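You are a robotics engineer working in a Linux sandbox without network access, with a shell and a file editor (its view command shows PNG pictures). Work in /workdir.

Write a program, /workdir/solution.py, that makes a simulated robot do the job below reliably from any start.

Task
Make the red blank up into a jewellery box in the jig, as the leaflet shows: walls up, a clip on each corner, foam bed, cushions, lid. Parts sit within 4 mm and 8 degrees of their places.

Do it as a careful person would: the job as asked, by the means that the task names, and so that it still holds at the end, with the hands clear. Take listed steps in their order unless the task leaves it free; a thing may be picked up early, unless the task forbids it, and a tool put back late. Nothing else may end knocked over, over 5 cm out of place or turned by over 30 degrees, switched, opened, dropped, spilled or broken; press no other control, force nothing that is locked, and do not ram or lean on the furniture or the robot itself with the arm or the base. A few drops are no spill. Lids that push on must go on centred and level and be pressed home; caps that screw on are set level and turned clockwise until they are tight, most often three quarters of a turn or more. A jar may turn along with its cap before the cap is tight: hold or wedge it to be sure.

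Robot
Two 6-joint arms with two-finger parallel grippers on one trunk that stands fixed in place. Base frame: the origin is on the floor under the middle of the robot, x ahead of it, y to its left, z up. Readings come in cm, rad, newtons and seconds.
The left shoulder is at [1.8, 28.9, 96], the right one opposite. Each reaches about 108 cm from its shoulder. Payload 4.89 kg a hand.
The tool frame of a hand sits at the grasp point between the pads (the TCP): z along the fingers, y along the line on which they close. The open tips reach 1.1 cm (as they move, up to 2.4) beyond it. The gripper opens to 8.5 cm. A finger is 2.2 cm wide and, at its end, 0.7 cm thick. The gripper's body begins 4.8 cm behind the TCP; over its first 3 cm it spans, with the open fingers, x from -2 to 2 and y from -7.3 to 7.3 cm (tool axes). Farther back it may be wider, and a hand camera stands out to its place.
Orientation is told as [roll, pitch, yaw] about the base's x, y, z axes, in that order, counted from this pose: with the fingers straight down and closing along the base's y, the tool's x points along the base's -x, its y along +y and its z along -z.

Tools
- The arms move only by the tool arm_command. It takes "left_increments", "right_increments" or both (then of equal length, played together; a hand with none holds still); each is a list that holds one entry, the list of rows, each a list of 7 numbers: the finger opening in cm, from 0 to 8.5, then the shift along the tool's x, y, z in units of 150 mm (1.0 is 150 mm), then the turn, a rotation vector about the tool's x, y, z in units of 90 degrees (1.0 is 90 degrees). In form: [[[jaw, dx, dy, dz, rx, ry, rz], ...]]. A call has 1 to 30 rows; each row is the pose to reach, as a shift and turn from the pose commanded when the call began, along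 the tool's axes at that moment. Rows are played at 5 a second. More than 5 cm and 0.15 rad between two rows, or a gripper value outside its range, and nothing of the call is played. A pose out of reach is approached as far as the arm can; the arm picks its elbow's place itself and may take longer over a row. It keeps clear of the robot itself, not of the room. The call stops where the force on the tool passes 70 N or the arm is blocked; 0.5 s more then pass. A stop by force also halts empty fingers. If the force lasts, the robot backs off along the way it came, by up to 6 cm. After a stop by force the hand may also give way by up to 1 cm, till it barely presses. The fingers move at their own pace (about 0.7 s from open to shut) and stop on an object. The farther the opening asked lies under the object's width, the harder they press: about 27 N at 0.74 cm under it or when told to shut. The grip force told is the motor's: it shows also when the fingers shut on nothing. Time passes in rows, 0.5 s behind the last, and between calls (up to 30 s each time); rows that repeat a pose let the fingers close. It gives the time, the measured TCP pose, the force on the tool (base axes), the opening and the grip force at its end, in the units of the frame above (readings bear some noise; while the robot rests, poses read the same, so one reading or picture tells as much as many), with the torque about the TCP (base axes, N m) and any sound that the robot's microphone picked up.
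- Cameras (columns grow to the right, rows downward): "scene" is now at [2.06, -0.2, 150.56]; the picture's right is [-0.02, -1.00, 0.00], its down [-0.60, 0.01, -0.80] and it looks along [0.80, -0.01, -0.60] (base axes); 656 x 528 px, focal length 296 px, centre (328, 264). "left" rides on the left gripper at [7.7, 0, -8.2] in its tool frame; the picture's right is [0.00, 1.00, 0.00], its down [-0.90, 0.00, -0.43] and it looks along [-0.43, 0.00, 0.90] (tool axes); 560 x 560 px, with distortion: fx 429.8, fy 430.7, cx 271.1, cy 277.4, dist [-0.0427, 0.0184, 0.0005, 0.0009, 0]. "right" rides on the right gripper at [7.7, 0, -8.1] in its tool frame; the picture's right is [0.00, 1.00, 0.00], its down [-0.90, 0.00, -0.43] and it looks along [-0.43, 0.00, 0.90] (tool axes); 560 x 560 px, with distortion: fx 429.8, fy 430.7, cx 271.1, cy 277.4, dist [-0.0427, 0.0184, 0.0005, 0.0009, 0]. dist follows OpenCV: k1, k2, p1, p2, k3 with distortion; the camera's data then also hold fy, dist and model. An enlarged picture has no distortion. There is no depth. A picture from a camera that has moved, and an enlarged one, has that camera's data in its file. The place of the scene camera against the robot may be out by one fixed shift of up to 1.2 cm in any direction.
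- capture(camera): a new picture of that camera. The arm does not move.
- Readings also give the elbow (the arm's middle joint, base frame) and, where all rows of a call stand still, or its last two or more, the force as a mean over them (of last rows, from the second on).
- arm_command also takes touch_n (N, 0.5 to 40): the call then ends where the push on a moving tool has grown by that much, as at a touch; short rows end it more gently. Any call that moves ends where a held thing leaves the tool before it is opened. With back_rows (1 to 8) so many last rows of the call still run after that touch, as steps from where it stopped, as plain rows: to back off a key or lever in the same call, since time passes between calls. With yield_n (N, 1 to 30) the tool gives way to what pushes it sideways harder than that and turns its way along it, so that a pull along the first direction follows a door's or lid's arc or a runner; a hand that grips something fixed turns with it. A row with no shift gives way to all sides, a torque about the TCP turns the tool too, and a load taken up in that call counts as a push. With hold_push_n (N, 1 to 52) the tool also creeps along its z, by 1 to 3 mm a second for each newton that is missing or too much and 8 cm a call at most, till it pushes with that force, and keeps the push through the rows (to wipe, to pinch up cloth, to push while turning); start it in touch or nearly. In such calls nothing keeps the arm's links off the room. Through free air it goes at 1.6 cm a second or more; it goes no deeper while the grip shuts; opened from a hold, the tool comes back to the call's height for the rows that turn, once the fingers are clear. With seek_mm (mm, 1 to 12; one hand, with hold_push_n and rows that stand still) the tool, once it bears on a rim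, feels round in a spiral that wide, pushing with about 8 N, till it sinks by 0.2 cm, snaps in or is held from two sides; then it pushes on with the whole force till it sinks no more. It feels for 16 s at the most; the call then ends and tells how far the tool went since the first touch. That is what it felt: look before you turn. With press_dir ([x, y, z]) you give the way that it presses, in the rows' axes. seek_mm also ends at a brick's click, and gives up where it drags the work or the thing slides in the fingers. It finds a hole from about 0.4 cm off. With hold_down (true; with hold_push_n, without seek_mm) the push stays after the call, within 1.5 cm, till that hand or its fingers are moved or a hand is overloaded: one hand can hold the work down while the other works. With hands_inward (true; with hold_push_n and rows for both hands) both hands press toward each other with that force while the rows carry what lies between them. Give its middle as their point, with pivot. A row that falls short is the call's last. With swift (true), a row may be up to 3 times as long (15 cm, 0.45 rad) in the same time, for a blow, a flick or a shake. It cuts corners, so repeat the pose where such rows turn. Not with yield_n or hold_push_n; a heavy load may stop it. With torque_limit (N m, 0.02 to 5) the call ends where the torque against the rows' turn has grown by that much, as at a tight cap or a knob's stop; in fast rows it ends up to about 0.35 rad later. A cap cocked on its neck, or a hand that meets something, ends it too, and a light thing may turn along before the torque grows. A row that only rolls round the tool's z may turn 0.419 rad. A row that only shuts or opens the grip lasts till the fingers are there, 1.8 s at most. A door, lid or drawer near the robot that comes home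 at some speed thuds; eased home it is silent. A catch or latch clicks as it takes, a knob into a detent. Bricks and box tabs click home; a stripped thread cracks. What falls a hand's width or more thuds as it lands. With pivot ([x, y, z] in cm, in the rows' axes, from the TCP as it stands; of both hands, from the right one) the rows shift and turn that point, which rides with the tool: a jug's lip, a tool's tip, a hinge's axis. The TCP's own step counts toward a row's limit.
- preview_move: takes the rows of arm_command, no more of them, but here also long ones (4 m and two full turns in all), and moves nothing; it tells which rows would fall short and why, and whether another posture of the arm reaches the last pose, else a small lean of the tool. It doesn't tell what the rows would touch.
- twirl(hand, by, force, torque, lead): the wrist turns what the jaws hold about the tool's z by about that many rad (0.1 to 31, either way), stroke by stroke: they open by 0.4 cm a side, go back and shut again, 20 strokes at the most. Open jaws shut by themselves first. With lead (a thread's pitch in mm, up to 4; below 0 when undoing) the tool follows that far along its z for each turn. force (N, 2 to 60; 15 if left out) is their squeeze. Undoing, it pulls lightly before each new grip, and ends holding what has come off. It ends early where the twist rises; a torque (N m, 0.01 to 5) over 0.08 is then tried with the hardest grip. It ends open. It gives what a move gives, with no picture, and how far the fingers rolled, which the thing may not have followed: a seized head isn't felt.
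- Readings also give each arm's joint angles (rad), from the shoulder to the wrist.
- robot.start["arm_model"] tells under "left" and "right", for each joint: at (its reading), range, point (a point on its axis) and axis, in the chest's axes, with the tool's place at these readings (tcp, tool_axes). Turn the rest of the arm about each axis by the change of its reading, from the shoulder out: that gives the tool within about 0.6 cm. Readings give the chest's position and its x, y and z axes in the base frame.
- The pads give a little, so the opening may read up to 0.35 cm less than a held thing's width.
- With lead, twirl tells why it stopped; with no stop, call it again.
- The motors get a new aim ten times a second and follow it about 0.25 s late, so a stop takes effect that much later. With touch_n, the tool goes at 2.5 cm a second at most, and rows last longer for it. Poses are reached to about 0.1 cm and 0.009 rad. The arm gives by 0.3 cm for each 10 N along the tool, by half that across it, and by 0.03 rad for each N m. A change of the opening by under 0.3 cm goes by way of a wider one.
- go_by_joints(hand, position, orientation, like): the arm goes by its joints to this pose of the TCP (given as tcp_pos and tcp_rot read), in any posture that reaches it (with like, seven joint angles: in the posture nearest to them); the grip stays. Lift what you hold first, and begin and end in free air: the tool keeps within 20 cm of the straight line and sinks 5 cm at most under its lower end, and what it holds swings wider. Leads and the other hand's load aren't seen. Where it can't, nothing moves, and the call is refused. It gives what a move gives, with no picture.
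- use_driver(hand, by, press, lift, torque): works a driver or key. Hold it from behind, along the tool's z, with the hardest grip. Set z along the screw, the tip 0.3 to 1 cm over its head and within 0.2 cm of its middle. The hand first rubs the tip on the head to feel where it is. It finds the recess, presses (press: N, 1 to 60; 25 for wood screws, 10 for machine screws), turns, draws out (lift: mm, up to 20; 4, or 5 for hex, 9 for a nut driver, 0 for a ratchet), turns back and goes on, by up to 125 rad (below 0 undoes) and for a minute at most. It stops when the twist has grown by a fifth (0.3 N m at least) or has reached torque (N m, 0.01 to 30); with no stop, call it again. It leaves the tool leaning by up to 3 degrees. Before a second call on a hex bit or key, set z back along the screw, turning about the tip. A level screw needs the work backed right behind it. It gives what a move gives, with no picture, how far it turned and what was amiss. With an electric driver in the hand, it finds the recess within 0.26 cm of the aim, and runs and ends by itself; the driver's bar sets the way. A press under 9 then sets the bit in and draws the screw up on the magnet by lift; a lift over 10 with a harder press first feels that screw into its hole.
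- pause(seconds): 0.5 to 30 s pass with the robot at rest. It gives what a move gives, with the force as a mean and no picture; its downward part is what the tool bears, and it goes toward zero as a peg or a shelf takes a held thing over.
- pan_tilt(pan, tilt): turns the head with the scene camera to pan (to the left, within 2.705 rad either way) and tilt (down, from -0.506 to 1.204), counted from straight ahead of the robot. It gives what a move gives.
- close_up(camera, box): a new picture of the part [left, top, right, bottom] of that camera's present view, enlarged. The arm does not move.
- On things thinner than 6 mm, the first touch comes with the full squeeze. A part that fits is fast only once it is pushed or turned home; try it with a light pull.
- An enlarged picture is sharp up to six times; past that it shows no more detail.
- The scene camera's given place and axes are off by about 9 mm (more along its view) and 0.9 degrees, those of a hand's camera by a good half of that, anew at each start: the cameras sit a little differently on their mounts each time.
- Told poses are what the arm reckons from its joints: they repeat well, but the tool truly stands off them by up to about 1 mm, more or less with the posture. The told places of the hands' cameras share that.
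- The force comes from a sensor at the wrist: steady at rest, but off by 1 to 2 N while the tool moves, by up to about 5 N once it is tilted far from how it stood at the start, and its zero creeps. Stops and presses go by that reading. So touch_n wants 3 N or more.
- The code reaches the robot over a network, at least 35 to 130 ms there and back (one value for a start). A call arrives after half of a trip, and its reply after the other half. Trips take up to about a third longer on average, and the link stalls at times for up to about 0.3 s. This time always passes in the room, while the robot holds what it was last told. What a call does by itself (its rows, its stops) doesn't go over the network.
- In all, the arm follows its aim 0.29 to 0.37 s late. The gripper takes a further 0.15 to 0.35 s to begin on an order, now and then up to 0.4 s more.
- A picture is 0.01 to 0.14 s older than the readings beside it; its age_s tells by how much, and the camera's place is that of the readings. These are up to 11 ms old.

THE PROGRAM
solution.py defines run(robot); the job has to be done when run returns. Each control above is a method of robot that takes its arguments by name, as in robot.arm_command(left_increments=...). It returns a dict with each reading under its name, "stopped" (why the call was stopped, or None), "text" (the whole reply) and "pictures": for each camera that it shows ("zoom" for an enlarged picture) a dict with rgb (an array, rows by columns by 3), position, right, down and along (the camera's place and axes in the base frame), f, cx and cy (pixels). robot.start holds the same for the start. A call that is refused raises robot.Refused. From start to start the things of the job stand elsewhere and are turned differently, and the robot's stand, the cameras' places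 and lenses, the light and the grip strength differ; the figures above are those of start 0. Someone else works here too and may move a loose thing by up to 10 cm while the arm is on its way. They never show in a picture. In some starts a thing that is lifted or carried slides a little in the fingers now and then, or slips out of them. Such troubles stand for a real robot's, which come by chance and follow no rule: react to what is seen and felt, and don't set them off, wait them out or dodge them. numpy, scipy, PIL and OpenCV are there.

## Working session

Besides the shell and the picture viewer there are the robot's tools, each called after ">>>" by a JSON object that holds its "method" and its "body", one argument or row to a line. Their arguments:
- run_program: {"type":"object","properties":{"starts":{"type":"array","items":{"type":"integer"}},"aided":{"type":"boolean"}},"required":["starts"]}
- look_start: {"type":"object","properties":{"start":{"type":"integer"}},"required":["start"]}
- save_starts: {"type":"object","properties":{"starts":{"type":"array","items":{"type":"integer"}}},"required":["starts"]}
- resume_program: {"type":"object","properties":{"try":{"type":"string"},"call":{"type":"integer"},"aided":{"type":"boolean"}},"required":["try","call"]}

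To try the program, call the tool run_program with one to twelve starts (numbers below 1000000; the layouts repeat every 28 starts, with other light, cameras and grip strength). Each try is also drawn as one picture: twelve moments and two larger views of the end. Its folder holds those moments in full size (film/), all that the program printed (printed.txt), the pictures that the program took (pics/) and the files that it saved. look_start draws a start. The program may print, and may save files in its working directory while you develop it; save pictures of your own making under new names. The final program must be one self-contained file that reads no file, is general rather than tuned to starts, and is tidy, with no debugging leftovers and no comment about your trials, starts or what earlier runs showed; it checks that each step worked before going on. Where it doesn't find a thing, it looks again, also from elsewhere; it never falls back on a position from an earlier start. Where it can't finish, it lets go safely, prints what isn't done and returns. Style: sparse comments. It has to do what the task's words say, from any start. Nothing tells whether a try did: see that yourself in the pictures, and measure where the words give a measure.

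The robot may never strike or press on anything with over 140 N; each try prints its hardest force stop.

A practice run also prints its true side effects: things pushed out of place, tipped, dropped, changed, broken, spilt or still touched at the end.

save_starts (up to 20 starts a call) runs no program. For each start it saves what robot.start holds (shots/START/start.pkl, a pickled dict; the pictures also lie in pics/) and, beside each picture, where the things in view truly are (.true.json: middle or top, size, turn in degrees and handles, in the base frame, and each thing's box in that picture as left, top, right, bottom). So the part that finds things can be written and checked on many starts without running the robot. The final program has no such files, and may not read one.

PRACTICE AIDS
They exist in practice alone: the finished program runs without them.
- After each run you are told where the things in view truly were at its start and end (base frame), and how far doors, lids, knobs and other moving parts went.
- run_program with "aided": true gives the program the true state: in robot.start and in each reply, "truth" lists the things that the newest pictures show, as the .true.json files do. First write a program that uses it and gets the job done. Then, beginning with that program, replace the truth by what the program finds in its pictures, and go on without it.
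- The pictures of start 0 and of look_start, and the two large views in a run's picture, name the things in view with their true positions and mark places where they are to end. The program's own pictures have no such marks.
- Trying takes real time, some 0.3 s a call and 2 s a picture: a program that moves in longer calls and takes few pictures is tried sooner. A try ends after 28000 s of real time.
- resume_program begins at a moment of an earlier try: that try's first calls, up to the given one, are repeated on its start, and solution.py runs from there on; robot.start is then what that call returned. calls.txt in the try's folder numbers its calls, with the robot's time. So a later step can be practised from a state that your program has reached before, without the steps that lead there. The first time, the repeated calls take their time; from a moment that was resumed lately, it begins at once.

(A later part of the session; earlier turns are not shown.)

```bash
cd /workdir/dev; cat c3_fit.py c4_find.py
```

```text
# ---------------------------------------------------------------- fitting shapes to pictures

def tones(view, blur):
    """The picture smoothed, on a scale where contrast does not depend on the light."""
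    if blur not in view.cache:
        view.cache[blur] = np.log(cv2.GaussianBlur(view.rgb.astype(np.float32), (0, 0), blur) + 14)
    return view.cache[blur]


def sample(image, pixels):
    pixels = np.asarray(pixels, np.float32)
    flat = pixels.reshape(-1, pixels.shape[-2], 2)
    out = cv2.remap(image, flat, None, cv2.INTER_LINEAR, borderMode=cv2.BORDER_REPLICATE)
    return out.reshape(pixels.shape[:-1] + image.shape[2:])


def seen_edges(view, shape, T, screens=()):
    """Edge points of a posed shape that the view shows: shape's frame, pixels, and pixel normals."""
    eye = view.camera[:3, 3]
    points, along = shape.outline(apply(inv(T), eye))
    world = apply(T, points)
    uv = view.project(world)
    keep = np.all((uv > 3) & (uv < view.size - 4), axis=1)
    for screen, S, grow in [(fingers(view.gap), view.hand, 0.08), *screens]:
        keep &= ~screen.hides(apply(inv(S), eye), apply(inv(S), world), grow)
    t = view.project(world + 0.05 * along @ T[:3, :3].T) - uv
    keep &= np.linalg.norm(t, axis=1) > 0.012 * view.f / np.linalg.norm(T[:3, 3] - eye)
    t = unit(t[keep])
    return points[keep], uv[keep], np.column_stack([-t[:, 1], t[:, 0]])


def contrast(view, uv, normals, reach, blur):
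    """Strength of the picture's edges along each normal, from -reach to reach pixels."""
    steps = np.arange(-reach - 1, reach + 2)[None, :, None]
    line, side = uv[:, None] + steps * normals[:, None], normals[:, None, ::-1] * (1, -1) * 1.5 * blur
    profile = sum(sample(tones(view, blur), line + k * side) for k in (-1, 0, 1)) / 3
    return np.linalg.norm(profile[:, 2:] - profile[:, :-2], axis=2) * max(blur, 1)


def nearest_edges(view, uv, normals, reach):
    blur = 1.0 if reach < 8 else 2.0
    g = contrast(view, uv, normals, reach + 1, blur)
    mid, steps = g[:, 1:-1], np.arange(-reach, reach + 1)
    peaks = (mid >= g[:, :-2]) & (mid > g[:, 2:])
    worth = peaks * np.minimum(mid, 0.25) * np.exp(-(steps / (0.8 * reach)) ** 2)
    i, k = np.arange(len(uv)), worth.argmax(1)
    a, b, c = g[i, k], g[i, k + 1], g[i, k + 2]
    offset = steps[k] + np.clip(0.5 * (a - c) / np.minimum(a - 2 * b + c, -1e-6), -0.5, 0.5)
    return offset, np.clip(b / 0.08 - 0.4, 0, 1) * peaks[i, k]


def best_shift(view, uv, normals, reach):
    """The shift in the picture that lays an outline best on the picture's edges."""
    image = tones(view, 2.0)
    gx, gy = (cv2.Sobel(image, cv2.CV_32F, k, 1 - k) / 2 for k in (1, 0))
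    products = np.dstack([(gx * gx).sum(2), 2 * (gx * gy).sum(2), (gy * gy).sum(2)])
    steps = np.arange(-reach, reach + 1, 2)
    shifts = np.array(list(itertools.product(steps, steps)))
    weights = np.column_stack([normals[:, 0] ** 2, normals.prod(1), normals[:, 1] ** 2])
    strength = np.sqrt(np.maximum((sample(products, shifts[:, None] + uv) * weights).sum(2), 0))
    return shifts[np.minimum(strength, 0.35).mean(1).argmax()]


def fit(views, shape, T, reaches, slack=(1, 1, 1, 0.3, 0.3, 0.3), axes=np.eye(3), screens=(), hunt=0.0, mount=False):
    """Refines a pose on the edges in the views; gives it with the share of edges that agree.

    reaches: search distances in cm, round by round. slack: how far the pose may be out along and about axes.
    hunt: the first round looks that far for the outline as a whole. mount: also corrects the camera's mount.
    """
    first, arm = T, views[0].arm
    stiffness = 1 / np.array([*slack, *([0.8] * 3 + [0.02] * 3 if mount else [])]) ** 2
    frame = np.kron(np.eye(2), axes)
    agree = 0.0
    for round_, reach in enumerate(reaches):
        matches = []
        for view in views:
            points, uv, normals = seen_edges(view, shape, T, screens)
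            if len(points) < 8:
                continue
            scale = view.f / np.linalg.norm(T[:3, 3] - view.camera[:3, 3])
            if hunt and not round_:
                uv = uv + best_shift(view, uv, normals, int(hunt * scale))
            pixels = max(int(reach * scale), 3)
            offset, weight = nearest_edges(view, uv, normals, pixels)
            matches.append((view, points, normals, (uv * normals).sum(1) + offset, weight, scale, pixels))
        if not matches:
            return first, 0.0
        for attempt in range(4):
            drift = list(frame.T @ np.r_[T[:3, 3] - first[:3, 3], turn_of(T[:3, :3] @ first[:3, :3].T)])
            if mount:
                change = inv(arm.told_mount) @ arm.mount
                drift += [*change[:3, 3], *turn_of(change)]
            H, g, good = np.diag(stiffness), -stiffness * drift, []
            for view, points, normals, found, weight, scale, pixels in matches:
                camera, world = view.camera, apply(T, points)
                q = apply(inv(camera), world)
                miss = found - (view.project(world) * normals).sum(1)
                slope = np.column_stack([normals, -(normals * q[:, :2]).sum(1) / q[:, 2]]) * view.f / q[:, 2:]
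                push = slope @ camera[:3, :3].T
                J = np.hstack([push, np.cross(world - T[:3, 3], push)]) @ frame
                if mount:
                    J = np.hstack([J, -slope, -np.cross(q, slope)])
                width = 1e3 if hunt and not round_ and not attempt else pixels / 3
                w = weight / (1 + (miss / width) ** 2) ** 2 * 30 / len(points) / (0.03 * scale) ** 2
                H, g = H + J.T @ (J * w[:, None]), g + J.T @ (w * miss)
                good.append(weight * (abs(miss) < max(1.5, shape.play * scale)))
            step = np.linalg.solve(H, g)
            move = frame @ step[:6]
            T = pose(T[:3, 3] + move[:3], turn(move[3:]) @ T[:3, :3])
            if mount:
                arm.mount = arm.mount @ pose(step[6:9], turn(step[9:]))
            agree = np.concatenate(good).mean()
    return T, agree


# ---------------------------------------------------------------- finding things

def hues(view, blur=1.2):
    """Brightness and the shares of green and blue against red, with the camera's cast taken out."""
    key = 'hues', blur
    if key not in view.cache:
        r, g, b = cv2.split(cv2.GaussianBlur(view.rgb.astype(np.float32), (0, 0), blur) * view.arm.balance + 2)
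        view.cache[key] = r, g / r, b / r
    return view.cache[key]


def gold(view):
    r, g, b = hues(view)
    return (g > 0.3 + 0.8 * np.minimum(b, 0.45)) & (r > 18) & (b < 0.39 + 1.4 * np.clip(g - 0.78, 0, 0.25))


def warm(view):
    r, g, b = hues(view)
    return (r > 18) & (g > 0.55) & (b < 0.8)


def beige(view, green=0.63):
    r, g, b = hues(view, 2.0)
    return (r > 35) & (b > 0.72) & (b < 0.89) & (g > green + 0.34 * b) & (g < 1.03)


def shaded_beige(view):
    return beige(view, 0.59)


def black(view):
    r, g, b = hues(view, 1.5)
    return (b > 0.9) & (g > 0.85) & (r < 0.5 * np.median(r[b < 0.7]))


def red(view):
    r, g, b = hues(view)
    return (g < 0.5) & (r > 30) & (b > 0.6 * g)


def rotation_grid(n):
    """Evenly spread rotations, on a spiral over the unit quaternions."""
    s = np.arange(n) + 0.5
    r, q, a, b = np.sqrt(s / n), np.sqrt(1 - s / n), 2 * pi * s / sqrt(2), 2 * pi * s / 1.533751168755
    return Rotation.from_quat(np.column_stack([r * np.sin(a), r * np.cos(a), q * np.sin(b), q * np.cos(b)])).as_matrix()


def tangent_planes(view, mask, n=24):
    """Planes through the camera that touch the mask from all sides."""
    pixels = cv2.convexHull(cv2.findNonZero(mask.astype(np.uint8)))[:, 0].astype(float)
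    ways = np.column_stack([np.cos(np.arange(n) * 2 * pi / n), np.sin(np.arange(n) * 2 * pi / n)])
    touch = pixels[(pixels @ ways.T).argmax(0)]
    keep = np.all((touch > 2) & (touch < view.size - 3), axis=1)
    normals = unit(np.column_stack([ways, -((touch - view.centre) * ways).sum(1) / view.f]))[keep] @ view.camera[:3, :3].T
    return np.column_stack([normals, normals @ view.camera[:3, 3]])


def wedge_in(planes, corners, rotations, give):
    """For each rotation, the place where the corners best touch the planes, and what misfit is left."""
    N = planes[:, :3]
    wanted = planes[:, 3] - (N @ (rotations @ corners.T)).max(2)
    w = np.ones_like(wanted)
    for _ in range(4):
        H = (w @ (N[:, :, None] * N[:, None]).reshape(-1, 9)).reshape(-1, 3, 3) + 1e-9 * np.eye(3)
        places = np.linalg.solve(H, ((w * wanted) @ N)[..., None])[..., 0]
        miss = ((places @ N.T - wanted) / give) ** 2
        w = 1 / (1 + miss)
    return places, np.log1p(miss).mean(1)


def guesses(planes, corners, rotations, give, count):
    """The poses that fit the planes best and differ from each other."""
    cost = wedge_in(planes, corners, rotations, give)[1]
    jolts = Rotation.from_rotvec(block(*[np.linspace(-1, 1, 5)] * 3))
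    found = []
    while len(found) < count and cost.min() < 1e3:
        R = rotations[cost.argmin()]
        cost[(rotations * R).sum((1, 2)) > 1 + 2 * cos(0.4)] = 1e3
        for size in (0.16, 0.06):
            near = (jolts ** size).as_matrix() @ R
            places, misfit = wedge_in(planes, corners, near, give)
            R = near[misfit.argmin()]
        found.append(pose(places[misfit.argmin()], R))
    return found


def silhouette(view, shape, T):
    mask = np.zeros(view.rgb.shape[:2], np.uint8)
    for corners in shape.pieces:
        cv2.fillConvexPoly(mask, cv2.convexHull(view.project(apply(T, corners)).round().astype(np.int32)), 1)
    return mask > 0


def evidence(view, shape, T, screens=()):
    """Length of the edges that a view bears out, less a part of those that it doesn't."""
    points, uv, normals = seen_edges(view, shape, T, screens)
    if not len(points):
        return 0.0
    play = shape.play * view.f / np.linalg.norm(T[:3, 3] - view.camera[:3, 3])
    offset, weight = nearest_edges(view, uv, normals, max(int(2 * play), 3))
    return (weight * np.exp(-(offset / max(1.5 * play, 1.5)) ** 2) - 0.3).sum() * shape.spacing


def disc(width):
    k = max(int(width / 2), 1) * 2 + 1
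    return cv2.getStructuringElement(cv2.MORPH_ELLIPSE, (k, k))


class Kind:
    """What a part looks like: its shape and colours, the thinnest piece of it, and how it may lie."""

    def __init__(self, name, shape, colours, thin, rotations, bridge=0.15):
        self.name, self.shape, self.colours, self.rotations = name, shape, colours, rotations
        self.thin, self.bridge = thin, bridge
        self.skin = shape.skin(0.4)
        self.radius = np.linalg.norm(shape.corners, axis=1).max()

    def accepts(self, edges, colour):
        return edges > 1.2 and colour > 0.3

    def mask(self, view, colour, point, allowed, others):
        """Where a view shows a colour, off the fingers and off the other parts of that colour."""
        scale = view.f / np.linalg.norm(point - view.camera[:3, 3])
        mask = colour(view)
        for shape, T in [(fingers(view.gap), view.hand)] + [(p.shape, p.pose) for p in others if p.kind.colours == self.colours]:
            mask &= ~silhouette(view, shape, T)
        if self is not CLIP:
            pixels = np.dstack(np.meshgrid(*map(np.arange, view.size)))
            mask &= allowed(view.on_plane(pixels, point[2] - 1))
        mask = cv2.morphologyEx(mask.astype(np.uint8), cv2.MORPH_CLOSE, disc(0.1 * scale))
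        return cv2.morphologyEx(mask, cv2.MORPH_OPEN, disc(self.thin * scale)), scale

    def blob(self, view, colour, point, allowed, others):
        """The patch of a colour that lies nearest to a point."""
        mask, scale = self.mask(view, colour, point, allowed, others)
        size = self.radius * scale
        mask &= cv2.circle(np.zeros_like(mask), tuple(view.project(point).astype(int).tolist()), int(1.6 * size), 1, -1)
        n, labels, stats, middles = cv2.connectedComponentsWithStats(cv2.dilate(mask, disc(self.bridge * scale)))
        worth = stats[1:, 4] * np.exp(-(np.linalg.norm(middles[1:] - view.project(point), axis=1) / size) ** 2)
        if n < 2 or worth.max() < 0.05 * size ** 2:
            return None
        return (labels == worth.argmax() + 1) & (mask > 0)

    def refine(self, views, T, screens):
        reaches = [max(self.radius * k, 2.5 * self.shape.play) for k in (0.1, 0.06, 0.03, 0.0)]
        return fit(views, self.shape, T, reaches, slack=(0.2 * self.radius,) * 3 + (0.3,) * 3, screens=screens)[0]

    def support(self, views, T, screens=()):
        """How well the views bear out a pose: by edges and by colour."""
        edges, colour = [], []
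        for view in views:
            S = fit([view], self.shape, T, [3 * self.shape.play], (0.03,) * 3 + (0.003,) * 3, screens=screens)[0]
            inside = silhouette(view, self.shape, S) & ~silhouette(view, fingers(view.gap), view.hand)
            edges.append(evidence(view, self.shape, S, screens) / self.radius)
            colour.append((self.colours[0](view) & inside).sum() / (inside.sum() + 1))
        return np.mean(edges), np.mean(colour)

    def locate(self, views, point, allowed, others, screens, starts):
        """Candidate poses of the part near a point, the best first, each as (edge support, colour share, pose)."""
        starts, found = list(starts), []
        for colour in self.colours:
            blobs = [(view, self.blob(view, colour, point, allowed, others)) for view in views]
            planes = np.vstack([np.zeros((0, 4))] + [tangent_planes(view, blob) for view, blob in blobs if blob is not None])
            if len(planes) >= 12:
                starts += guesses(planes, self.shape.corners, self.rotations, 0.04 * self.radius, 8)
        for T in starts:
            T = self.refine(views, T, screens)
            if all(apart(T, other[2])[1] > 0.05 or apart(T, other[2])[0] > 0.1 for other in found):
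                found.append((*self.support(views, T, screens), T))
        return sorted(found, key=lambda f: -f[0] - 3 * f[1])


TURNS = rotation_grid(4000)
HALF_TURNS = TURNS[(TURNS[:, 2, 2] > 0) & (TURNS[:, 0, 0] > 0)]
LYING = HALF_TURNS[HALF_TURNS[:, 2, 2] > 0.75]
CLIP = Kind('clip', clip_shape(), [gold, warm], 0.08, TURNS)
CUSHION = Kind('cushion', cushion_shape(), [beige, shaded_beige], 1.7, HALF_TURNS)
BED = Kind('foam bed', bed_shape(), [black], 0.7, LYING)
LID = Kind('lid', lid_shape(), [red], 1.0, LYING, 1.8)
BLANK = Kind('blank', blank_shape(), [red], 1.0, LYING)
```

```bash
cd /workdir/dev; cat c5_site.py c6_grasp.py dbg.py
```

```text
# ---------------------------------------------------------------- the bench

def plan_view(view, image, frame, xs, ys, z):
    """An image of a view laid on a level plane, and where the view covers the plane."""
    grid = np.dstack([*np.meshgrid(xs, ys, indexing='ij'), np.full((len(xs), len(ys)), z)])
    uv = view.project(apply(frame, grid))
    free = 1 - cv2.dilate(silhouette(view, fingers(view.gap), view.hand).astype(np.uint8), disc(20))
    return sample(image, uv), np.all((uv > 2) & (uv < view.size - 3), axis=2) & (sample(free, uv) > 0)


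def jig_in(view, z):
    """The likeliest place of the jig in a view: a grey plate with four brown rails, on wood."""
    cell, mid = 0.25, view.on_plane(view.centre, z)
    steps = np.arange(-45, 45, cell)
    image, covered = plan_view(view, np.minimum(hues(view)[2], 1.1), level(mid), steps, steps, 0)
    image[~covered] = 0.6
    u = np.arange(-11, 11.1, cell)
    best = (0, None)
    for yaw in np.radians(np.arange(-15, 16, 3)):
        p = np.dstack([*np.meshgrid(u, u, indexing='ij'), np.zeros((len(u), len(u)))]) @ turn(EZ * yaw)
        model = (abs(p[..., 0]) < 6.8) & (abs(p[..., 1]) < 8.3) & (JIG.depth(p + EZ) > 0.15)
        match = cv2.matchTemplate(image, model.astype(np.float32), cv2.TM_CCOEFF_NORMED)
        i, j = np.unravel_index(match.argmax(), match.shape)
        if match[i, j] > best[0]:
            best = match[i, j], level(mid + (steps[i] - u[0], steps[j] - u[0], 0), yaw)
    return best


def grey_balance(views, J):
    """Gains that make the jig's plate grey."""
    spots = apply(J, block(np.linspace(-3, 3, 9), np.linspace(-4, 4, 9), (0,)))
    colours = np.array([np.median(sample(view.rgb, view.project(spots)), axis=0) for view in views])
    return (1 / (colours / colours.mean(1, keepdims=True)).mean(0)).astype(np.float32)


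def table_edges(views, J):
    """Where the table ends in front and on the right, in the jig's frame."""
    xs, ys = np.arange(-30, 10, 0.25), np.arange(-65, 0, 0.25)
    wooden = seen = 0
    for view in views:
        r, g, b = hues(view)
        image, covered = plan_view(view, ((b < 0.72) & (g > 0.68)).astype(np.float32), J, xs, ys, TABLE)
        wooden, seen = wooden + image * covered, seen + covered
    front = wooden[:, ys > -38].sum(1) > 0.35 * seen[:, ys > -38].sum(1) + 1
    right = wooden[xs > -13].sum(0) > 0.35 * seen[xs > -13].sum(0) + 1
    return xs[max(np.flatnonzero(~front & (xs < -13)), default=0)], ys[max(np.flatnonzero(~right & (ys < -38)), default=0)]


def rim_match(views, J, shape, xs, ys):
    """For each place, how well the rim of an open box fits the views there, and at what yaw."""
    a, b, high = shape.corners.max(0)
    edges, seen = np.zeros((2, len(xs), len(ys))), 0
    for view in views:
        image, covered = plan_view(view, tones(view, 1.0), J, xs, ys, TABLE + high)
        for k in (0, 1):
            slope = np.linalg.norm(cv2.Sobel(image, cv2.CV_32F, k, 1 - k), axis=2) / 8
            edges[k] += np.sqrt(np.minimum(slope, 0.2)) * covered
        seen = seen + covered
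    edges /= np.maximum(seen, 1)
    u, yaws = np.arange(-55, 56) * (xs[1] - xs[0]), np.radians(np.arange(-24, 25, 1.5))
    match = np.ones((len(yaws), len(xs), len(ys))) * (xs > 8.5 + a)[:, None]
    for n, yaw in enumerate(yaws):
        p = abs(np.dstack(np.meshgrid(u, u, indexing='ij')) @ turn(EZ * yaw)[:2, :2])
        for k, (across, along) in enumerate([(a, b), (b, a)]):
            lines = np.exp(-((p[..., k] - across + 0.1) / 0.2) ** 2) * (p[..., 1 - k] < along)
            match[n] *= cv2.filter2D(edges[k], -1, lines / lines.sum(), borderType=cv2.BORDER_CONSTANT)
    return match.max(0), yaws[match.argmax(0)]


def trays_in(views, J):
    """The open boxes that stand behind the board."""
    xs, ys = np.arange(7, 31, 0.2), np.arange(-50, 26, 0.2)
    match, yaws = map(np.array, zip(*[rim_match(views, J, shape, xs, ys) for shape in TRAYS]))
    found = []
    for _ in TRAYS:
        k, i, j = np.unravel_index(match.argmax(), match.shape)
        T, agree = fit(views, TRAYS[k], J @ level((xs[i], ys[j], TABLE), yaws[k, i, j]), [0.3, 0.25, 0.2],
                       slack=(0.5, 0.5, 0.01, 0.001, 0.001, 0.05))
        log('tray', k, match[k, i, j], agree, (inv(J) @ T)[:3, 3], np.degrees(yaw_of(T)))
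        match[k], match[..., abs(ys - ys[j]) < 10] = 0, 0
        if agree > 0.2:
            found.append((TRAYS[k], T))
    return found


def sightings(views, kind, z, allowed, others):
    """Places where several views agree that a part of that kind may lie, the likeliest first."""
    hits = []
    for view in views:
        mask, scale = kind.mask(view, kind.colours[0], view.on_plane(view.centre, z), allowed, others)
        n, _, stats, middles = cv2.connectedComponentsWithStats(cv2.dilate(mask, disc(max(kind.bridge, 0.3) * scale)))
        for box, middle in zip(stats[1:], middles[1:]):
            point = view.on_plane(middle, z)
            size = kind.radius * view.f / np.linalg.norm(point - view.camera[:3, 3])
            if 0.25 < box[4] / size ** 2 < 5 and allowed(point):
                hits.append((min(box[4] / size ** 2, 1.2) * (np.linalg.norm(view.rays(middle)[:2]) < 0.8), point))
    places = []
    while hits:
        worth, points = np.array([h[0] for h in hits]) + 1e-3, np.array([h[1] for h in hits])
        near = np.linalg.norm(points[:, None] - points, axis=2) < 0.6 + 0.7 * kind.radius
        group = near[(near @ worth).argmax()]
        places.append((worth[group].sum(), np.average(points[group], axis=0, weights=worth[group] ** 2)))
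        hits = [hit for hit, taken in zip(hits, group) if not taken]
    return places


class Ground:
    """The height of everything on the bench, as it is and with safety margins round it."""
    CELL, MARGINS = 0.1, (0.0, 0.1, 0.2, 0.35, 0.6, 1.2)

    def __init__(self, J, solids):
        self.corner = J[:2, 3] + (-35, -70)
        height = np.full((750, 1400), J[2, 3] + TABLE, np.float32)
        for shape, T in solids:
            for corners in shape.pieces:
                self.add(height, apply(T, corners))
        self.maps = [cv2.dilate(height, disc(2 * m / self.CELL + 0.1)) + m / 2 if m else height for m in self.MARGINS]

    def cells(self, points):
        return np.clip(((points[..., :2] - self.corner) / self.CELL + 0.5).astype(np.int32), 0, (749, 1399))

    def add(self, height, corners):
        (i0, j0), (i1, j1) = self.cells(np.array([corners.min(0), corners.max(0)]))
        x, y = self.corner[0] + np.arange(i0, i1 + 1)[:, None] * self.CELL, self.corner[1] + np.arange(j0, j1 + 1) * self.CELL
        top, bottom = np.inf, -np.inf
        for a, b, c, d in np.unique(ConvexHull(corners).equations.round(5), axis=0):
            z = -(a * x + b * y + d - 0.02) / (c if abs(c) > 1e-4 else 1e-4)
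            top, bottom = (np.minimum(top, z), bottom) if c > -1e-4 else (top, np.maximum(bottom, z))
        patch = height[i0:i1 + 1, j0:j1 + 1]
        patch[:] = np.where(top >= bottom, np.maximum(patch, top), patch)

    def room(self, points):
        """How far the ground stays level with the points all round each of them."""
        flat = (abs(self.maps[0] - points[0, 2]) < 0.15).astype(np.uint8)
        return cv2.distanceTransform(flat, cv2.DIST_L2, 5)[tuple(self.cells(points).T)] * self.CELL

    def sunk(self, points, level=0):
        """How deep each point lies under the ground."""
        cells = self.cells(points)
        return self.maps[level][cells[..., 0], cells[..., 1]] - points[..., 2]

    def clearance(self, points):
        """The widest margin that all the points keep; below zero where they run into something."""
        points = points[self.sunk(points, -1) > 0]
        if not len(points):
            return self.MARGINS[-1]
        for level in range(len(self.MARGINS) - 2, -1, -1):
            depth = self.sunk(points, level)
            points = points[depth > 0]
            if not len(points):
                return self.MARGINS[level]
        return -0.1 * depth.max() - 0.004 * len(points)


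# ---------------------------------------------------------------- grasps

class Grasp:
    """A tool pose in a part's frame, with the width it holds and what it costs to rely on it."""

    def __init__(self, axes, tip, width, cost, play, fits=True, rough=False):
        self.tool = pose(tip - axes[:, 2] * tip_reach(width), axes)
        self.width, self.opening, self.cost, self.fits = width, width + 2 * play, cost, fits
        self.rough = rough


def grasps_across(shape, y, middle, width, depths, sides, least, spacing):
    """Tool axes, tip place and pad area of the grips that close along y on two faces of a shape."""
    skin = shape.skin(spacing)
    skin = skin[shape.depth(skin) > -0.01] - middle
    across = skin @ y
    faces = [skin[abs(across - s * width / 2) < 0.06] for s in (1, -1)]
    beside = skin[(abs(across) > width / 2 + 0.08) & (abs(across) < width / 2 + 1.5)]
    for angle in np.radians(np.arange(0, 360, 15)):
        z = turn(y * angle) @ np.roll(y, 1)
        x = np.cross(y, z)
        flat = np.column_stack([x, z])
        patches, others = [(face @ flat).astype(np.float32) for face in faces], beside @ flat
        for side, depth in itertools.product(sides, depths):
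            tip = min(p[:, 1].min() for p in patches) + depth
            held = [p[(abs(p[:, 0] - side) < 1.1) & (p[:, 1] < tip) & (p[:, 1] > tip - 3.5)] for p in patches]
            if min(map(len, held)) < 3 or np.any((abs(others[:, 0] - side) < 1.25) & (others[:, 1] < tip + 0.15)):
                continue
            area = cv2.intersectConvexConvex(*map(cv2.convexHull, held))[0]
            if area > least:
                for s in (1, -1):
                    yield np.column_stack([s * x, s * y, z]), middle + side * x + tip * z, area


def clip_grasps():
    found, depths, sides = [], (0.6, 0.85, 1.1, 1.4, 1.7), np.arange(-1.6, 1.7, 0.27)
    for y, middle, width, cost in [(EY, -0.84 * EY, 0.72, 0), (EX, -0.84 * EX, 0.72, 0), (EZ, 0 * EZ, 1.6, 0.6),
                                   (EX, 0 * EX, 2.4, 0.4), (EY, 0 * EY, 2.4, 0.4)]:
        for axes, tip, area in grasps_across(CLIP.shape, y, middle, width, depths, sides, 0.3, 0.08):
            fits = width < 1 and area > 0.75 and axes[2, 2] < -0.85 and tip[2] - 1.1 * abs(axes[2, 0]) > -0.36
            hidden = axes[:, 0] @ (1, 1, 0) > 0
            found.append(Grasp(axes, tip, width, cost + 1 / area + 0.3 * hidden, 0.4, fits))
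    return found


def cushion_grasps():
    found, solid = [], Shape([rounded((1.8, 3.15, 1.35), 0.2)])
    for y, width, cost in [(EX, 3.6, 0), (EZ, 2.7, 0), (EY, 6.3, 0.5)]:
        for axes, tip, area in grasps_across(solid, y, 0 * y, width, (0.9, 1.4, 2.0, 2.6), np.arange(-2.1, 2.2, 0.7), 0.9, 0.15):
            off = np.linalg.norm(tip - axes[:, 2] * (tip @ axes[:, 2]))
            found.append(Grasp(axes, tip, width, cost + 1.5 / area + 0.3 * off, 0.45))
    return found


def handle_grasps(y, top, width, depth, play):
    """Grips from above on a bar that runs through a part's middle."""
    found = []
    for lean, s in itertools.product(np.radians(np.arange(-35, 36, 5)), (1, -1)):
        z = turn(y * lean) @ -EZ
        tip = EZ * (top - depth + 1.1 * abs(sin(lean)))
        found.append(Grasp(np.column_stack([s * np.cross(y, z), s * y, z]), tip, width, abs(lean), play))
    return found


def rough_grasps(shape, T, ground):
    """Grips on whatever corners and edges of a posed part lie opposite each other; good only for laying it anew."""
    found, points = [], np.vstack([shape.points, shape.corners])
    side, depth = block(np.arange(-1.6, 1.7, 0.2), np.arange(0.5, 2.8, 0.2), (0,)).T[:2]
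    leans = [lean for lean in block(*[np.arange(-0.8, 0.9, 0.2)] * 2, (0,)) if np.linalg.norm(lean) < 0.85]
    tips = block(np.linspace(-1.1, 1.1, 5), (0, 0.95), (0,))
    for lean, spin in itertools.product(leans, np.arange(18) * pi / 18):
        axes = T[:3, :3].T @ turn(lean) @ DOWN @ turn(EZ * spin)
        x, y, z = (points @ axes).T.astype(np.float32)
        tip = z.min() + depth
        inward = np.minimum(1.1 - abs(x - side[:, None]), tip[:, None] - z).astype(np.float32)
        (low, lowest), (high, highest) = ([s * np.where(inward > edge, s * y, -9).max(1) for edge in (0.15, -0.1)] for s in (-1, 1))
        ends = np.hstack([np.column_stack([side, end, tip])[:, None] + s * tips for s, end in [(-1, low), (1, high)]])
        ends = apply(T @ pose(R=axes), ends)
        tight = sum(w * (ground.sunk(ends, k).max(1) > 0) for k, w in enumerate((5, 3, 1.5, 0.5)))
        cost = 0.3 * abs(side) + 0.5 * abs(depth - 1.6)
        good = np.flatnonzero((np.maximum(low - lowest, highest - high) < 0.08) & (high - low > 0.6) & (high - low < 7.6))
        for k in good[np.argsort((tight + cost)[good])[:4]]:
            a, b = ((x + 1j * z)[(inward[k] > 0.15) & (abs(y - end) < 0.04)] for end in (low[k], high[k]))
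            skew = abs(a[:, None] - b).min() / (high[k] - low[k])
            middle = axes @ (side[k], (low[k] + high[k]) / 2, tip[k])
            if skew < 0.3:
                found += [Grasp(axes * (s, s, 1), middle, high[k] - low[k], 3 + cost[k] + 6 * skew, 0.3, False, True) for s in (1, -1)]
    return found


def cramped(clearance):
    return 10 - 30 * clearance if clearance < 0 else float(np.interp(clearance, Ground.MARGINS, (6, 2.5, 0.9, 0.3, 0.1, 0)))


def strain(arm, tool, grasp, ground):
    """What speaks against the hand opening and closing at a pose; infinite where it can't."""
    back = shifted(tool, -6 * tool[:3, 2])
    postures = [arm.posture(T) for T in (tool, raised(tool, 7), back)]
    if not all(postures):
        return np.inf
    wide = hand_points(grasp.opening)
    points = [apply(tool, wide), apply(tool, hand_points(grasp.width)), apply(between(tool, back, 0.5), wide[::3]), apply(back, wide[::3])]
    return (cramped(ground.clearance(np.vstack(points))) + 2 / min(p[0] for p in postures) ** 2
            + 4 * max(max(abs(p[1]) for p in postures) - 2.7, 0))


def plan(arm, T, grasps, targets, ground, floor, tried=()):
    """The cheapest grasp to take a part from pose T to one of the targets, given as (cost, pose, is its final place)."""
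    tools = np.array([g.tool for g in grasps])
    tips = np.array([apply(g.tool, block((-1.1, 1.1), (-g.opening / 2 - 0.7, g.opening / 2 + 0.7), (tip_reach(g.opening),))) for g in grasps])

    def leaning(P, floor):
        tilt = np.arccos(np.clip(-tools[:, :3, 2] @ P[2, :3], -1, 1))
        return np.where((tilt < 1.1) & ((tips @ P[2, :3]).min(1) + P[2, 3] > floor), (tilt / 0.7) ** 2, np.inf)

    unfit = np.array([0 if g.fits else np.inf for g in grasps])
    picking = leaning(T, floor + TABLE - BOARD) + [g.cost for g in grasps]
    for tool in tried:
        picking += 3 * np.exp(-np.linalg.norm(abs(T @ tools)[:, :3, :3] - abs(tool)[:3, :3], axis=(1, 2)) ** 2 / 0.1)
    placing = np.array([cost + leaning(P, floor + 0.1) + (unfit if final else 0) for cost, P, final in targets])
    best = (np.inf, None, None)
    for i in np.argsort(picking + placing.min(0)):
        if picking[i] + placing[:, i].min() >= best[0]:
            break
        so_far = picking[i] + strain(arm, T @ tools[i], grasps[i], ground)
        for k in np.argsort(placing[:, i]):
            if so_far + placing[k, i] + 0.2 >= best[0]:
                break
            cost = so_far + placing[k, i] + strain(arm, targets[k][1] @ tools[i], grasps[i], ground)
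            if cost < best[0]:
                best = cost, grasps[i], targets[k]
    return best

import pickle as _pk, time as _time, types as _types
_T0 = _time.time()
_LF = open('log.txt', 'w')
_LOG = {'n': 0, 'truth': {}}
def _fmt(x):
    if isinstance(x, (tuple, list)): return [_fmt(y) for y in x]
    if isinstance(x, (np.ndarray, float, np.floating)): return np.round(np.asarray(x, float), 3).tolist()
    return x
def log(*a):
    print('[%d %.0fs]' % (_LOG['n'], _time.time() - _T0), *[str(_fmt(x)).replace(',', '').replace("'", '') for x in a], file=_LF, flush=True)
def dump_view(v):
    return dict(png=cv2.imencode('.png', v.rgb)[1], f=v.f, centre=v.centre, hand=v.hand, gap=v.gap, side=v.arm.side, mount=v.arm.mount, told=v.arm.told_mount)
def save(name, views=(), **kw):
    _pk.dump(dict(views=[dump_view(v) for v in views], truth=_LOG['truth'], **kw), open('%04d_%s.pkl' % (_LOG['n'], name), 'wb'))
class Spy:
    def __init__(s, robot):
        s.r = robot; s.start = robot.start; s.Refused = robot.Refused; _LOG['truth'] = robot.start.get('truth'); s.last = robot.start; s.verbose = False
    def __getattr__(s, name):
        fn = getattr(s.r, name)
        def call(**kw):
            r = fn(**kw); _LOG['n'] += 1
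            if 'time_s' in r: s.last = r
            if r.get('pictures'): _LOG['truth'] = r.get('truth')
            extra = [l for l in r['text'].split('\n') if not l.startswith(('left', 'right', 'time', 'chest', 'head')) and 'times; it has' not in l]
            if name == 'arm_command':
                h = 'left' if 'left_increments' in kw else 'right'
                if s.verbose or [l for l in extra if not l.startswith('stop')] or r['stopped']:
                    log('  ', h, r[h + '_tcp_pos'], r[h + '_tcp_rot'], 'F', r[h + '_force'], 'gap', r[h + '_finger_gap'], r[h + '_finger_force'], (r['stopped'] or '')[:95], [l[:160] for l in extra if not l.startswith('stop')])
            elif extra: log('  ', name, extra)
            return r
        return call
def truth(name):
    t = _LOG['truth'] or []
    if isinstance(t, dict): t = t['things']
    return [x for x in t if x['name'] == name]
NAMES = {'clip': 'corner clip', 'cushion': 'ring cushion', 'foam bed': 'foam bed', 'lid': 'ribboned lid', 'blank': 'red tray blank'}
def err(kind, T):
    ts = truth(NAMES[kind.name])
    if not ts: return 'no truth'
    t = min(ts, key=lambda t: np.linalg.norm(t['centre'] - T[:3, 3]))
    return 'ERR', np.round(T[:3, 3] - t['centre'], 2), t['tilt'], t['yaw']
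def walls(arm=None):
    if arm is not None and _LOG['truth']: arm.look()
    return sorted((t['name'][15:-5], t['now']) for t in _LOG['truth'] or [] if 'red tray blank ' in t['name']), [(t['centre'], t['yaw'], t['tilt']) for t in truth('red tray blank')]
def checkpoint(b, name='state'):
    arms = {a.side: dict(mount=a.mount, balance=a.balance, aim=a.aim, jaw=a.jaw) for a in (b.left, b.right)}
    trays = [(TRAYS.index(s), T) for s, T in b.fixed if s in TRAYS]
    parts = [(p.kind.name, p.pose, p.fitted) for p in b.parts]
    r = b.right.robot
    _pk.dump(dict(arms=arms, J=b.J, trays=trays, parts=parts, edges=(b.front, b.end), start=dict(r.start), last={k: v for k, v in r.last.items() if k != 'pictures'}, n=_LOG['n']),
             open('%04d_%s.ckp' % (_LOG['n'], name), 'wb'))
def restore(robot, path):
    d = _pk.load(open(path, 'rb')); robot.start = d['start']; robot.last = d['last']; _LOG['n'] = d['n']
    b = Job(robot); b.working = b.right; b.J = d['J']; b.front, b.end = d['edges']
    for a in (b.left, b.right):
        a.read(d['last']); a.__dict__.update(d['arms'][a.side])
    b.fixed = [(FIXTURE, b.J), (BEHIND, b.J)] + [(TRAYS[k], T) for k, T in d['trays']]
    for name, T, fitted in d['parts']:
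        p = Part({k.name: k for k in (CLIP, CUSHION, BED, LID, BLANK)}[name], T); p.fitted = fitted; b.parts.append(p)
        if name == 'blank' and fitted: p.shape = BOX
    return b
```

```bash
cd /workdir/dev; cat c7_bench.py
```

```text
# ---------------------------------------------------------------- looking and handling

SWEEP = [(-4, 17), (-5, 4), (13, 10), (15, -5), (13, -18), (15, -31), (6, -42), (-5, -32), (-5, -15)]
LEFT_SWEEP = [(0, 42), (-4, 26), (12, 32), (8, 54), (-8, 52)]


class Part:
    def __init__(self, kind, T):
        self.kind, self.shape, self.pose = kind, kind.shape, T
        self.fitted, self.lost, self.moves = False, False, 0


class Bench:
    """The two arms and what they know of the bench."""

    def __init__(self, robot):
        self.left, self.right = Arm(robot, 'left'), Arm(robot, 'right')
        self.J, self.fixed, self.parts, self.views = None, [], [], []
        self.front = self.end = -np.inf
        self.working = self.left

    def at(self, x, y, z=0.0):
        return apply(self.J, (x, y, z))

    def ground(self, without=None):
        return Ground(self.J, self.fixed + [(p.shape, p.pose) for p in self.parts if p is not without])

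    def screens(self, point, without=None):
        """The things that may hide a place from a camera."""
        solids = self.fixed[2:] + [(p.shape, p.pose) for p in self.parts if p is not without]
        near = [(shape, T) for shape, T in solids if shape.depth(apply(inv(T), point)) < 9]
        return [(FIXTURE, self.J, -0.15)] + [(shape, T, -0.05) for shape, T in near]

    def on_table(self, points):
        q = apply(inv(self.J), points)
        return (q[..., 0] > self.front - 0.5) & (q[..., 0] < 27) & (q[..., 1] > self.end - 0.5) & (q[..., 1] < 62)

    def travel(self, arm, target, ground, load=np.zeros((0, 3)), jaw=None, hold=2):
        """Goes to a pose, no higher over the things on the way than it has to."""
        route = [arm.aim] + arm.spins(arm.aim, target)
        points = np.vstack([hand_points(arm.jaw)[::4], hand_points(arm.jaw if jaw is None else jaw)[::4], load])
        steps = [between(A, B, k) for A, B in zip(route, route[1:]) for k in (0, 0.33, 0.67)] + [target]
        lifts = [(T[2, 3], ground.sunk(apply(T, points), -1).max() + 0.6) for T in steps]
        height = max((z + lift for z, lift in lifts if lift > 0), default=0)
        high = [raised(T, max(height - T[2, 3], 0)) for T in route]
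        if high[0][2, 3] > route[0][2, 3]:
            high.insert(0, high[0])
        if high[-1][2, 3] > target[2, 3]:
            high += [high[-1], target]
        return arm.move(*high, step=4.7, swing=0.145, jaw=jaw, hold=hold)

    def sight(self, arm, point, distance, ground, lean, spin):
        """The reachable and clear pose nearest to the wanted one that looks at a point."""
        for extra, more in itertools.product((0, 4, 9), (0, 0.1, 0.2, 0.3, 0.45, 0.6)):
            T = arm.sighting(point, distance + extra, lean + more, spin)
            posture = arm.posture(T)
            if posture and posture[0] > 2 and (not ground or ground.sunk(apply(T, hand_points(8.5)[::4]), -1).max() < -0.7):
                return T

    def viewpoints(self, arm, point, kind, ground, count):
        """Poses that show a part well and from different sides."""
        options = []
        marks = point + block((-0.4, 0.4), (-0.4, 0.4), (0.2,)) * kind.radius
        for lean, spin in itertools.product((0.05, 0.3, 0.55), np.linspace(-2.7, 2.7, 9)):
            T = self.sight(arm, point, 20 + 0.9 * kind.radius, ground, lean, spin)
            if T is not None:
                way = unit((T @ arm.mount)[:3, 3] - point)
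                blocked = (ground.sunk(marks[:, None] + np.arange(1, 10, 0.15)[:, None] * way) > 0).any(1).mean()
                options.append((way[2] - blocked, way, spin, T))
        chosen = []
        while options and len(chosen) < count:
            worth = [w + 2 * min([0.6] + [np.linalg.norm(way - other[1]) for other in chosen]) for w, way, _, _ in options]
            chosen.append(options.pop(int(np.argmax(worth))))
        chosen.sort(key=lambda option: option[2])
        now = arm.posture(arm.aim)
        return [option[3] for option in (chosen[::-1] if now and now[1] > 0 else chosen)]

    def shoot(self, arm, poses, ground, point=None, width=None):
        views = []
        if arm is not self.working:
            self.park(self.working)
            self.working = arm
        for T in poses:
            if T is not None:
                self.travel(arm, T, ground, jaw=8.5) if ground else arm.go(T, jaw=8.5, hold=2)
                views.append(arm.look(point, width))
        return views

    def views_of(self, arm, kind, point, part=None, count=3):
        poses = self.viewpoints(arm, point, kind, self.ground(part), count)
        ground = self.ground()
        return self.shoot(arm, poses, ground, point, 2.4 * kind.radius + 3.5)

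    def inspect(self, arm, kind, point, part=None):
        """The pose of a part of that kind near a point, or None."""
        views = self.views = self.views_of(arm, kind, point, part)
        others = [p for p in self.parts if p is not part]
        found = kind.locate(views, point, self.on_table, others, self.screens(point, part), [part.pose] if part else [])
        log('inspect', kind.name, point - self.J[:3, 3], [(f[0], f[1], round(np.degrees(tilt_of(f[2])))) for f in found[:2]], found and err(kind, found[0][2]))
        save('inspect', views, kind=kind.name, point=point, J=self.J, balance=arm.balance, edges=(self.front, self.end))
        if not found or not kind.accepts(*found[0][:2]):
            return None
        # A cushion's top and bottom look alike; one on its side has most likely rolled away from the jig.
        T, top = found[0][2], EZ + 0.3 * unit(point - self.J[:3, 3]) + (0.6 * part.pose[:3, 2] if part else 0)
        return T @ pose(R=DOWN) if kind is CUSHION and T[:3, 2] @ top < 0 else T

    def calibrate(self, arm, J, slack):
        """Fits the jig and the camera's mount to views from all round, and notes the camera's colour cast."""
        ways = [(0.3, -1.6, 27), (0.15, 0, 27), (0.55, 0, 30), (0.3, 1.6, 27), (0.45, 2.8, 27)]
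        poses = [self.sight(arm, J[:3, 3], distance, None, lean, spin) for lean, spin, distance in ways]
        views = self.views = self.shoot(arm, poses, None, J[:3, 3], 24)
        for hunt in (2.5, 1.0, 0.0):
            J, agree = fit(views, JIG, J, [0.4, 0.3, 0.3, 0.2, 0.15, 0.1, 0.1], slack, hunt=hunt, mount=True)
        log('jig', arm.side, agree, J[:3, 3], yaw_of(J))
        save('cal', views, J=J)
        if agree > 0.6:
            arm.balance = grey_balance(views, J)
            return level(J[:3, 3], yaw_of(J))
        arm.mount = arm.told_mount

    def place_jig(self, J):
        self.J, self.fixed = J, [(FIXTURE, J), (BEHIND, J)]

    def park(self, arm):
        target = arm.leaning((50, 1.15 * arm.base[1], 105), 0.2)
        self.travel(arm, target, self.ground(), jaw=8.5) if self.fixed else arm.go(target)

    def find_jig(self):
        """Finds the jig by eye, and its height by touch."""
        arm = self.right
        for x, y in [(80, -10), (80, -32), (78, 10), (62, -12), (92, -15)]:
            views = self.shoot(arm, [self.sight(arm, np.array([x, y, 75.0]), 50, None, 0.45, -2.8)], None)
            match, J = jig_in(views[0], 75.0) if views else (0, None)
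            J = self.calibrate(arm, J, (3, 3, 3, 0.001, 0.001, 0.2)) if match > 0.55 else None
            if J is not None:
                break
        else:
            raise Trouble('the jig was not found')
        self.place_jig(J)
        error = 0.5 - self.press(arm, self.at(0, 0, 0.5), 7, 1.1)
        if abs(error) < 0.5:
            J = fit(self.views, JIG, raised(J, error), [0.5, 0.3, 0.2, 0.1, 0.1], (1, 1, 0.002, 0.001, 0.001, 0.1), mount=True)[0]
            self.place_jig(level(J[:3, 3], yaw_of(J)))
        log('felt', error, self.J[:3, 3], (inv(arm.told_mount) @ arm.mount)[:3, 3])

    def overlook(self, arm, places, distance=34):
        """Wide views from straight above places in the jig's frame."""
        ground = self.ground()
        return self.shoot(arm, [self.sight(arm, self.at(x, y), distance, ground, 0.45, 2.8) for x, y in places], ground)

    def gather(self, arm, views, kind, count, z=0.0):
        """Up to that many parts of a kind that the views hint at, besides the known ones."""
        found = []
        for worth, point in sightings(views, kind, self.J[2, 3] + z, self.on_table, self.parts)[:count + 5]:
            known = [p.pose[:3, 3] for p in self.parts if p.kind is kind]
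            if len(found) == count or any(np.linalg.norm((point - q)[:2]) < 0.8 * kind.radius for q in known):
                continue
            T = self.inspect(arm, kind, point)
            if T is not None and all(np.linalg.norm(T[:3, 3] - q) > 0.5 * kind.radius for q in known):
                found.append(Part(kind, T))
                self.parts.append(found[-1])
        return found

    def survey(self):
        views = self.overlook(self.right, SWEEP)
        self.front, self.end = table_edges(views, self.J)
        self.fixed += trays_in(views, self.J)
        save('survey', views, J=self.J, balance=self.right.balance)
        for kind, count, z in [(BED, 1, 0), (CUSHION, 2, 0), (CLIP, 4, 0), (BLANK, 1, RAILS)]:
            self.gather(self.right, views, kind, count, z)
        self.calibrate(self.left, self.J, (0.15, 0.15, 0.02, 0.001, 0.001, 0.01))
        self.gather(self.left, self.overlook(self.left, LEFT_SWEEP[:1], 40), LID, 1, 0.7)

    def search(self, arm, kind, near=None):
        """A part of that kind that is not known yet: looks round a place first, then everywhere."""
        sweeps = [(self.right, SWEEP), (self.left, LEFT_SWEEP)][::1 if arm is self.right else -1]
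        rounds = [(*sweep, distance) for distance in (34, 27) for sweep in sweeps]
        if near is not None:
            x, y, _ = apply(inv(self.J), near)
            rounds.insert(0, (arm, [(x, y + 6), (x, y - 6)], 36))
        for eye, places, distance in rounds:
            found = self.gather(eye, self.overlook(eye, places, distance), kind, 1, 0.7)
            if found:
                return found[0]
        raise Trouble(f'a {kind.name} was not found')

    def renew(self, arm, part):
        """Looks where a part is now."""
        others = [p.pose[:3, 3] for p in self.parts if p.kind is part.kind and p is not part]
        T = None if part.lost else self.inspect(arm, part.kind, part.pose[:3, 3], part)
        if T is None or any(np.linalg.norm(T[:3, 3] - q) < 0.5 * part.kind.radius for q in others):
            self.parts.remove(part)
            T = self.search(arm, part.kind, part.pose[:3, 3]).pose
            self.parts[-1] = part
        part.pose, part.lost = T, False

    def take(self, arm, part, grasp, sure):
        """Grips a part, unless it is no longer there; tells whether the fingers hold it."""
        kind, tool = part.kind, part.pose @ grasp.tool
        back = shifted(tool, -6 * tool[:3, 2])
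        self.travel(arm, back, self.ground(), jaw=grasp.opening)
        views, screens = [arm.look(part.pose[:3, 3], 2.4 * kind.radius + 1.5)], self.screens(part.pose[:3, 3], part)
        T = fit(views, kind.shape, part.pose, [0.25, 0.15, 0.1], (0.03, 0.03, 0.01, 0.003, 0.003, 0.02), screens=screens)[0]
        support = kind.support(views, T, screens)
        log('take', kind.name, support, T[:3, 3] - part.pose[:3, 3], err(kind, T))
        save('take', views, kind=kind.name, T=part.pose, J=self.J, balance=arm.balance)
        if kind.accepts(*support):
            tool = T @ grasp.tool
        elif not sure:
            return False
        arm.move(shifted(tool, -3 * tool[:3, 2]), step=1.5, hold=1)
        arm.move(tool, step=0.6, hold=2, touch_n=6)
        if apart(arm.pose, tool)[0] < 0.35:
            arm.grip(0 if grasp.rough else grasp.width - 0.8)
            if grasp.rough:
                grasp.width = np.clip(arm.gap + 0.1, 0.8, grasp.width + 0.2)
            log('gripped', grasp.width, arm.gap, arm.force)
            if arm.holds(grasp.width):
                return True
        self.release(arm, grasp)
        return False

    def release(self, arm, grasp):
        arm.grip(grasp.opening)
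        arm.move(shifted(arm.aim, -4 * arm.aim[:3, 2]), step=1.2)

    def in_hand(self, arm, kind, held):
        """The pose of a part in the hand, where it can only have slid and turned between the pads."""
        view, found = arm.look(apply(arm.pose, held[:3, 3]), 2.4 * kind.radius + 0.5), []
        pad = pose(EZ * (tip_reach(arm.gap) - 0.5))
        # One view hardly tells a clip's shift sideways from a slide down; only the slide is likely.
        slack = (0.04, 0.05, 0.3, 0.003, 0.03, 0.003) if kind is CLIP else (0.3, 0.05, 0.3, 0.003, 0.15, 0.003)
        for angle, hunt in [(0, 0), (0, 0.7)] + [(s * a, 0.7) for a in (0.15, 0.3, 0.5) for s in (1, -1)]:
            T = arm.pose @ pad @ pose(R=turn(EY * angle)) @ inv(pad) @ held
            T = fit([view], kind.shape, T, [0.3, 0.2, 0.12, 0.08, 0.06], slack, arm.pose[:3, :3], hunt=hunt)[0]
            edges = evidence(view, kind.shape, T) / kind.radius
            found.append((edges - 0.2 * hunt - 0.6 * sqrt(abs(angle)) * (2 if kind is CLIP else 1), inv(arm.pose) @ T))
        edges, T = max(found, key=lambda f: f[0])
        T[1, 3] = held[1, 3]
        log('in hand', kind.name, edges, T[:3, 3] - held[:3, 3], turn_of(T @ inv(held)), err(kind, arm.pose @ T))
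        save('hand', [view], kind=kind.name, held=held, T=arm.pose @ T, J=self.J, balance=arm.balance)
        return T if edges > 0.4 else None

    def carry(self, arm, part, grasp, target):
        """Takes a gripped part to a pose; gives its pose in the hand then, or None if it is not seen there."""
        held = inv(grasp.tool)
        self.travel(arm, target @ grasp.tool, self.ground(part), apply(held, part.kind.skin[::3]))
        part.pose, part.lost = arm.pose @ held, not arm.holds(grasp.width)
        return None if part.lost else self.in_hand(arm, part.kind, held)

    def set_down(self, arm, part, grasp, target):
        hover = raised(target, 1.8)
        held = self.carry(arm, part, grasp, hover)
        if arm.holds(grasp.width):
            known = held is not None and not grasp.rough and arm.posture(target @ inv(held))
            if known:
                arm.move(hover @ inv(held), step=1)
            arm.move(raised(arm.aim, -1.8 if known else -2.5), step=0.4, hold=1, touch_n=4)
            part.pose = target
        self.release(arm, grasp)

    def stages(self, arm, part, rests):
        """Targets for laying a part down on a free stretch of the board, in each of the given ways."""
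        points = apply(self.J, block(np.arange(-11, 8), np.arange(-36, 40), (BOARD,)))
        later, now = (np.linalg.norm((points - a.base)[:, :2], axis=1) for a in (self.right, arm))
        worth = (np.minimum(self.ground(part).room(points) - part.kind.radius, 4.5)
                 - 0.1 * abs(later - 72) - 0.3 * np.maximum(now - 82, 0))
        targets = []
        for _ in range(3):
            spot = points[worth.argmax()]
            worth[np.linalg.norm(points - spot, axis=1) < 8] -= 10
            away = unit((spot - self.right.base)[:2])
            for (cost, rest), yaw in itertools.product(rests, np.arange(12) * pi / 6):
                R = turn(EZ * yaw) @ rest
                # On its side, a part is easiest to right with its top toward the arm.
                averted = 1.5 * (R[:2, 2] @ away + np.linalg.norm(R[:2, 2]))
                targets.append((cost + averted, pose(spot - EZ * (part.shape.corners @ R[2]).min(), R), False))
        return targets

    def pointing(self, arm, point, spin=0.0):
        """The most upright pose that puts the lowest edge of the shut finger tips on a point."""
        for lean in np.arange(0.03, 0.8, 0.05):
            T = arm.leaning(point, lean, spin)
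            edge = -np.sign(T[2, :2].round(3)) * (1.1, 0.7)
            T = shifted(T, -T[:3, :3] @ (*edge, tip_reach(0)))
            if all(posture and posture[0] > 1.5 for posture in map(arm.posture, (T, raised(T, 4)))):
                return T
        raise Trouble('the box is out of reach')

    def press(self, arm, point, force, depth, pull=(0, 0)):
        """Presses on a point with shut fingers, up to a force or a depth; gives how far down they got.

        Sideways the fingers give way, but for a pull that is a share of the push.
        """
        T = self.pointing(arm, point)
        self.travel(arm, raised(T, 1.5), self.ground(), jaw=0, hold=3)
        zero, push = arm.force, np.zeros(3)
        arm.move(T, step=0.6, hold=1)
        for _ in range(int(2 * depth + force / 5) + 3):
            aside = np.clip(0.025 * (push[:2] + np.multiply(pull, push[2])), -0.3, 0.3) * (push[2] > 4)
            arm.move(shifted(arm.aim, (*aside, -min(0.45, 0.03 * force))), hold=2)
            push, sunk = arm.force - zero, T[2, 3] - arm.pose[2, 3]
            if push[2] > force or sunk > depth or arm.stopped:
                break
        log('press', apply(inv(self.J), point), push, sunk)
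        arm.move(shifted(arm.pose, -1.5 * T[:3, 2]), step=1.0)
        return sunk

    def clear_hands(self):
        """Sets down whatever the hands still hold and takes them away."""
        for arm in (self.right, self.left):
            if arm.gap > arm.jaw + 0.12:
                arm.move(raised(arm.aim, -15), step=0.5, touch_n=5)
                arm.grip(arm.gap + 1)
        self.park(self.working)
```

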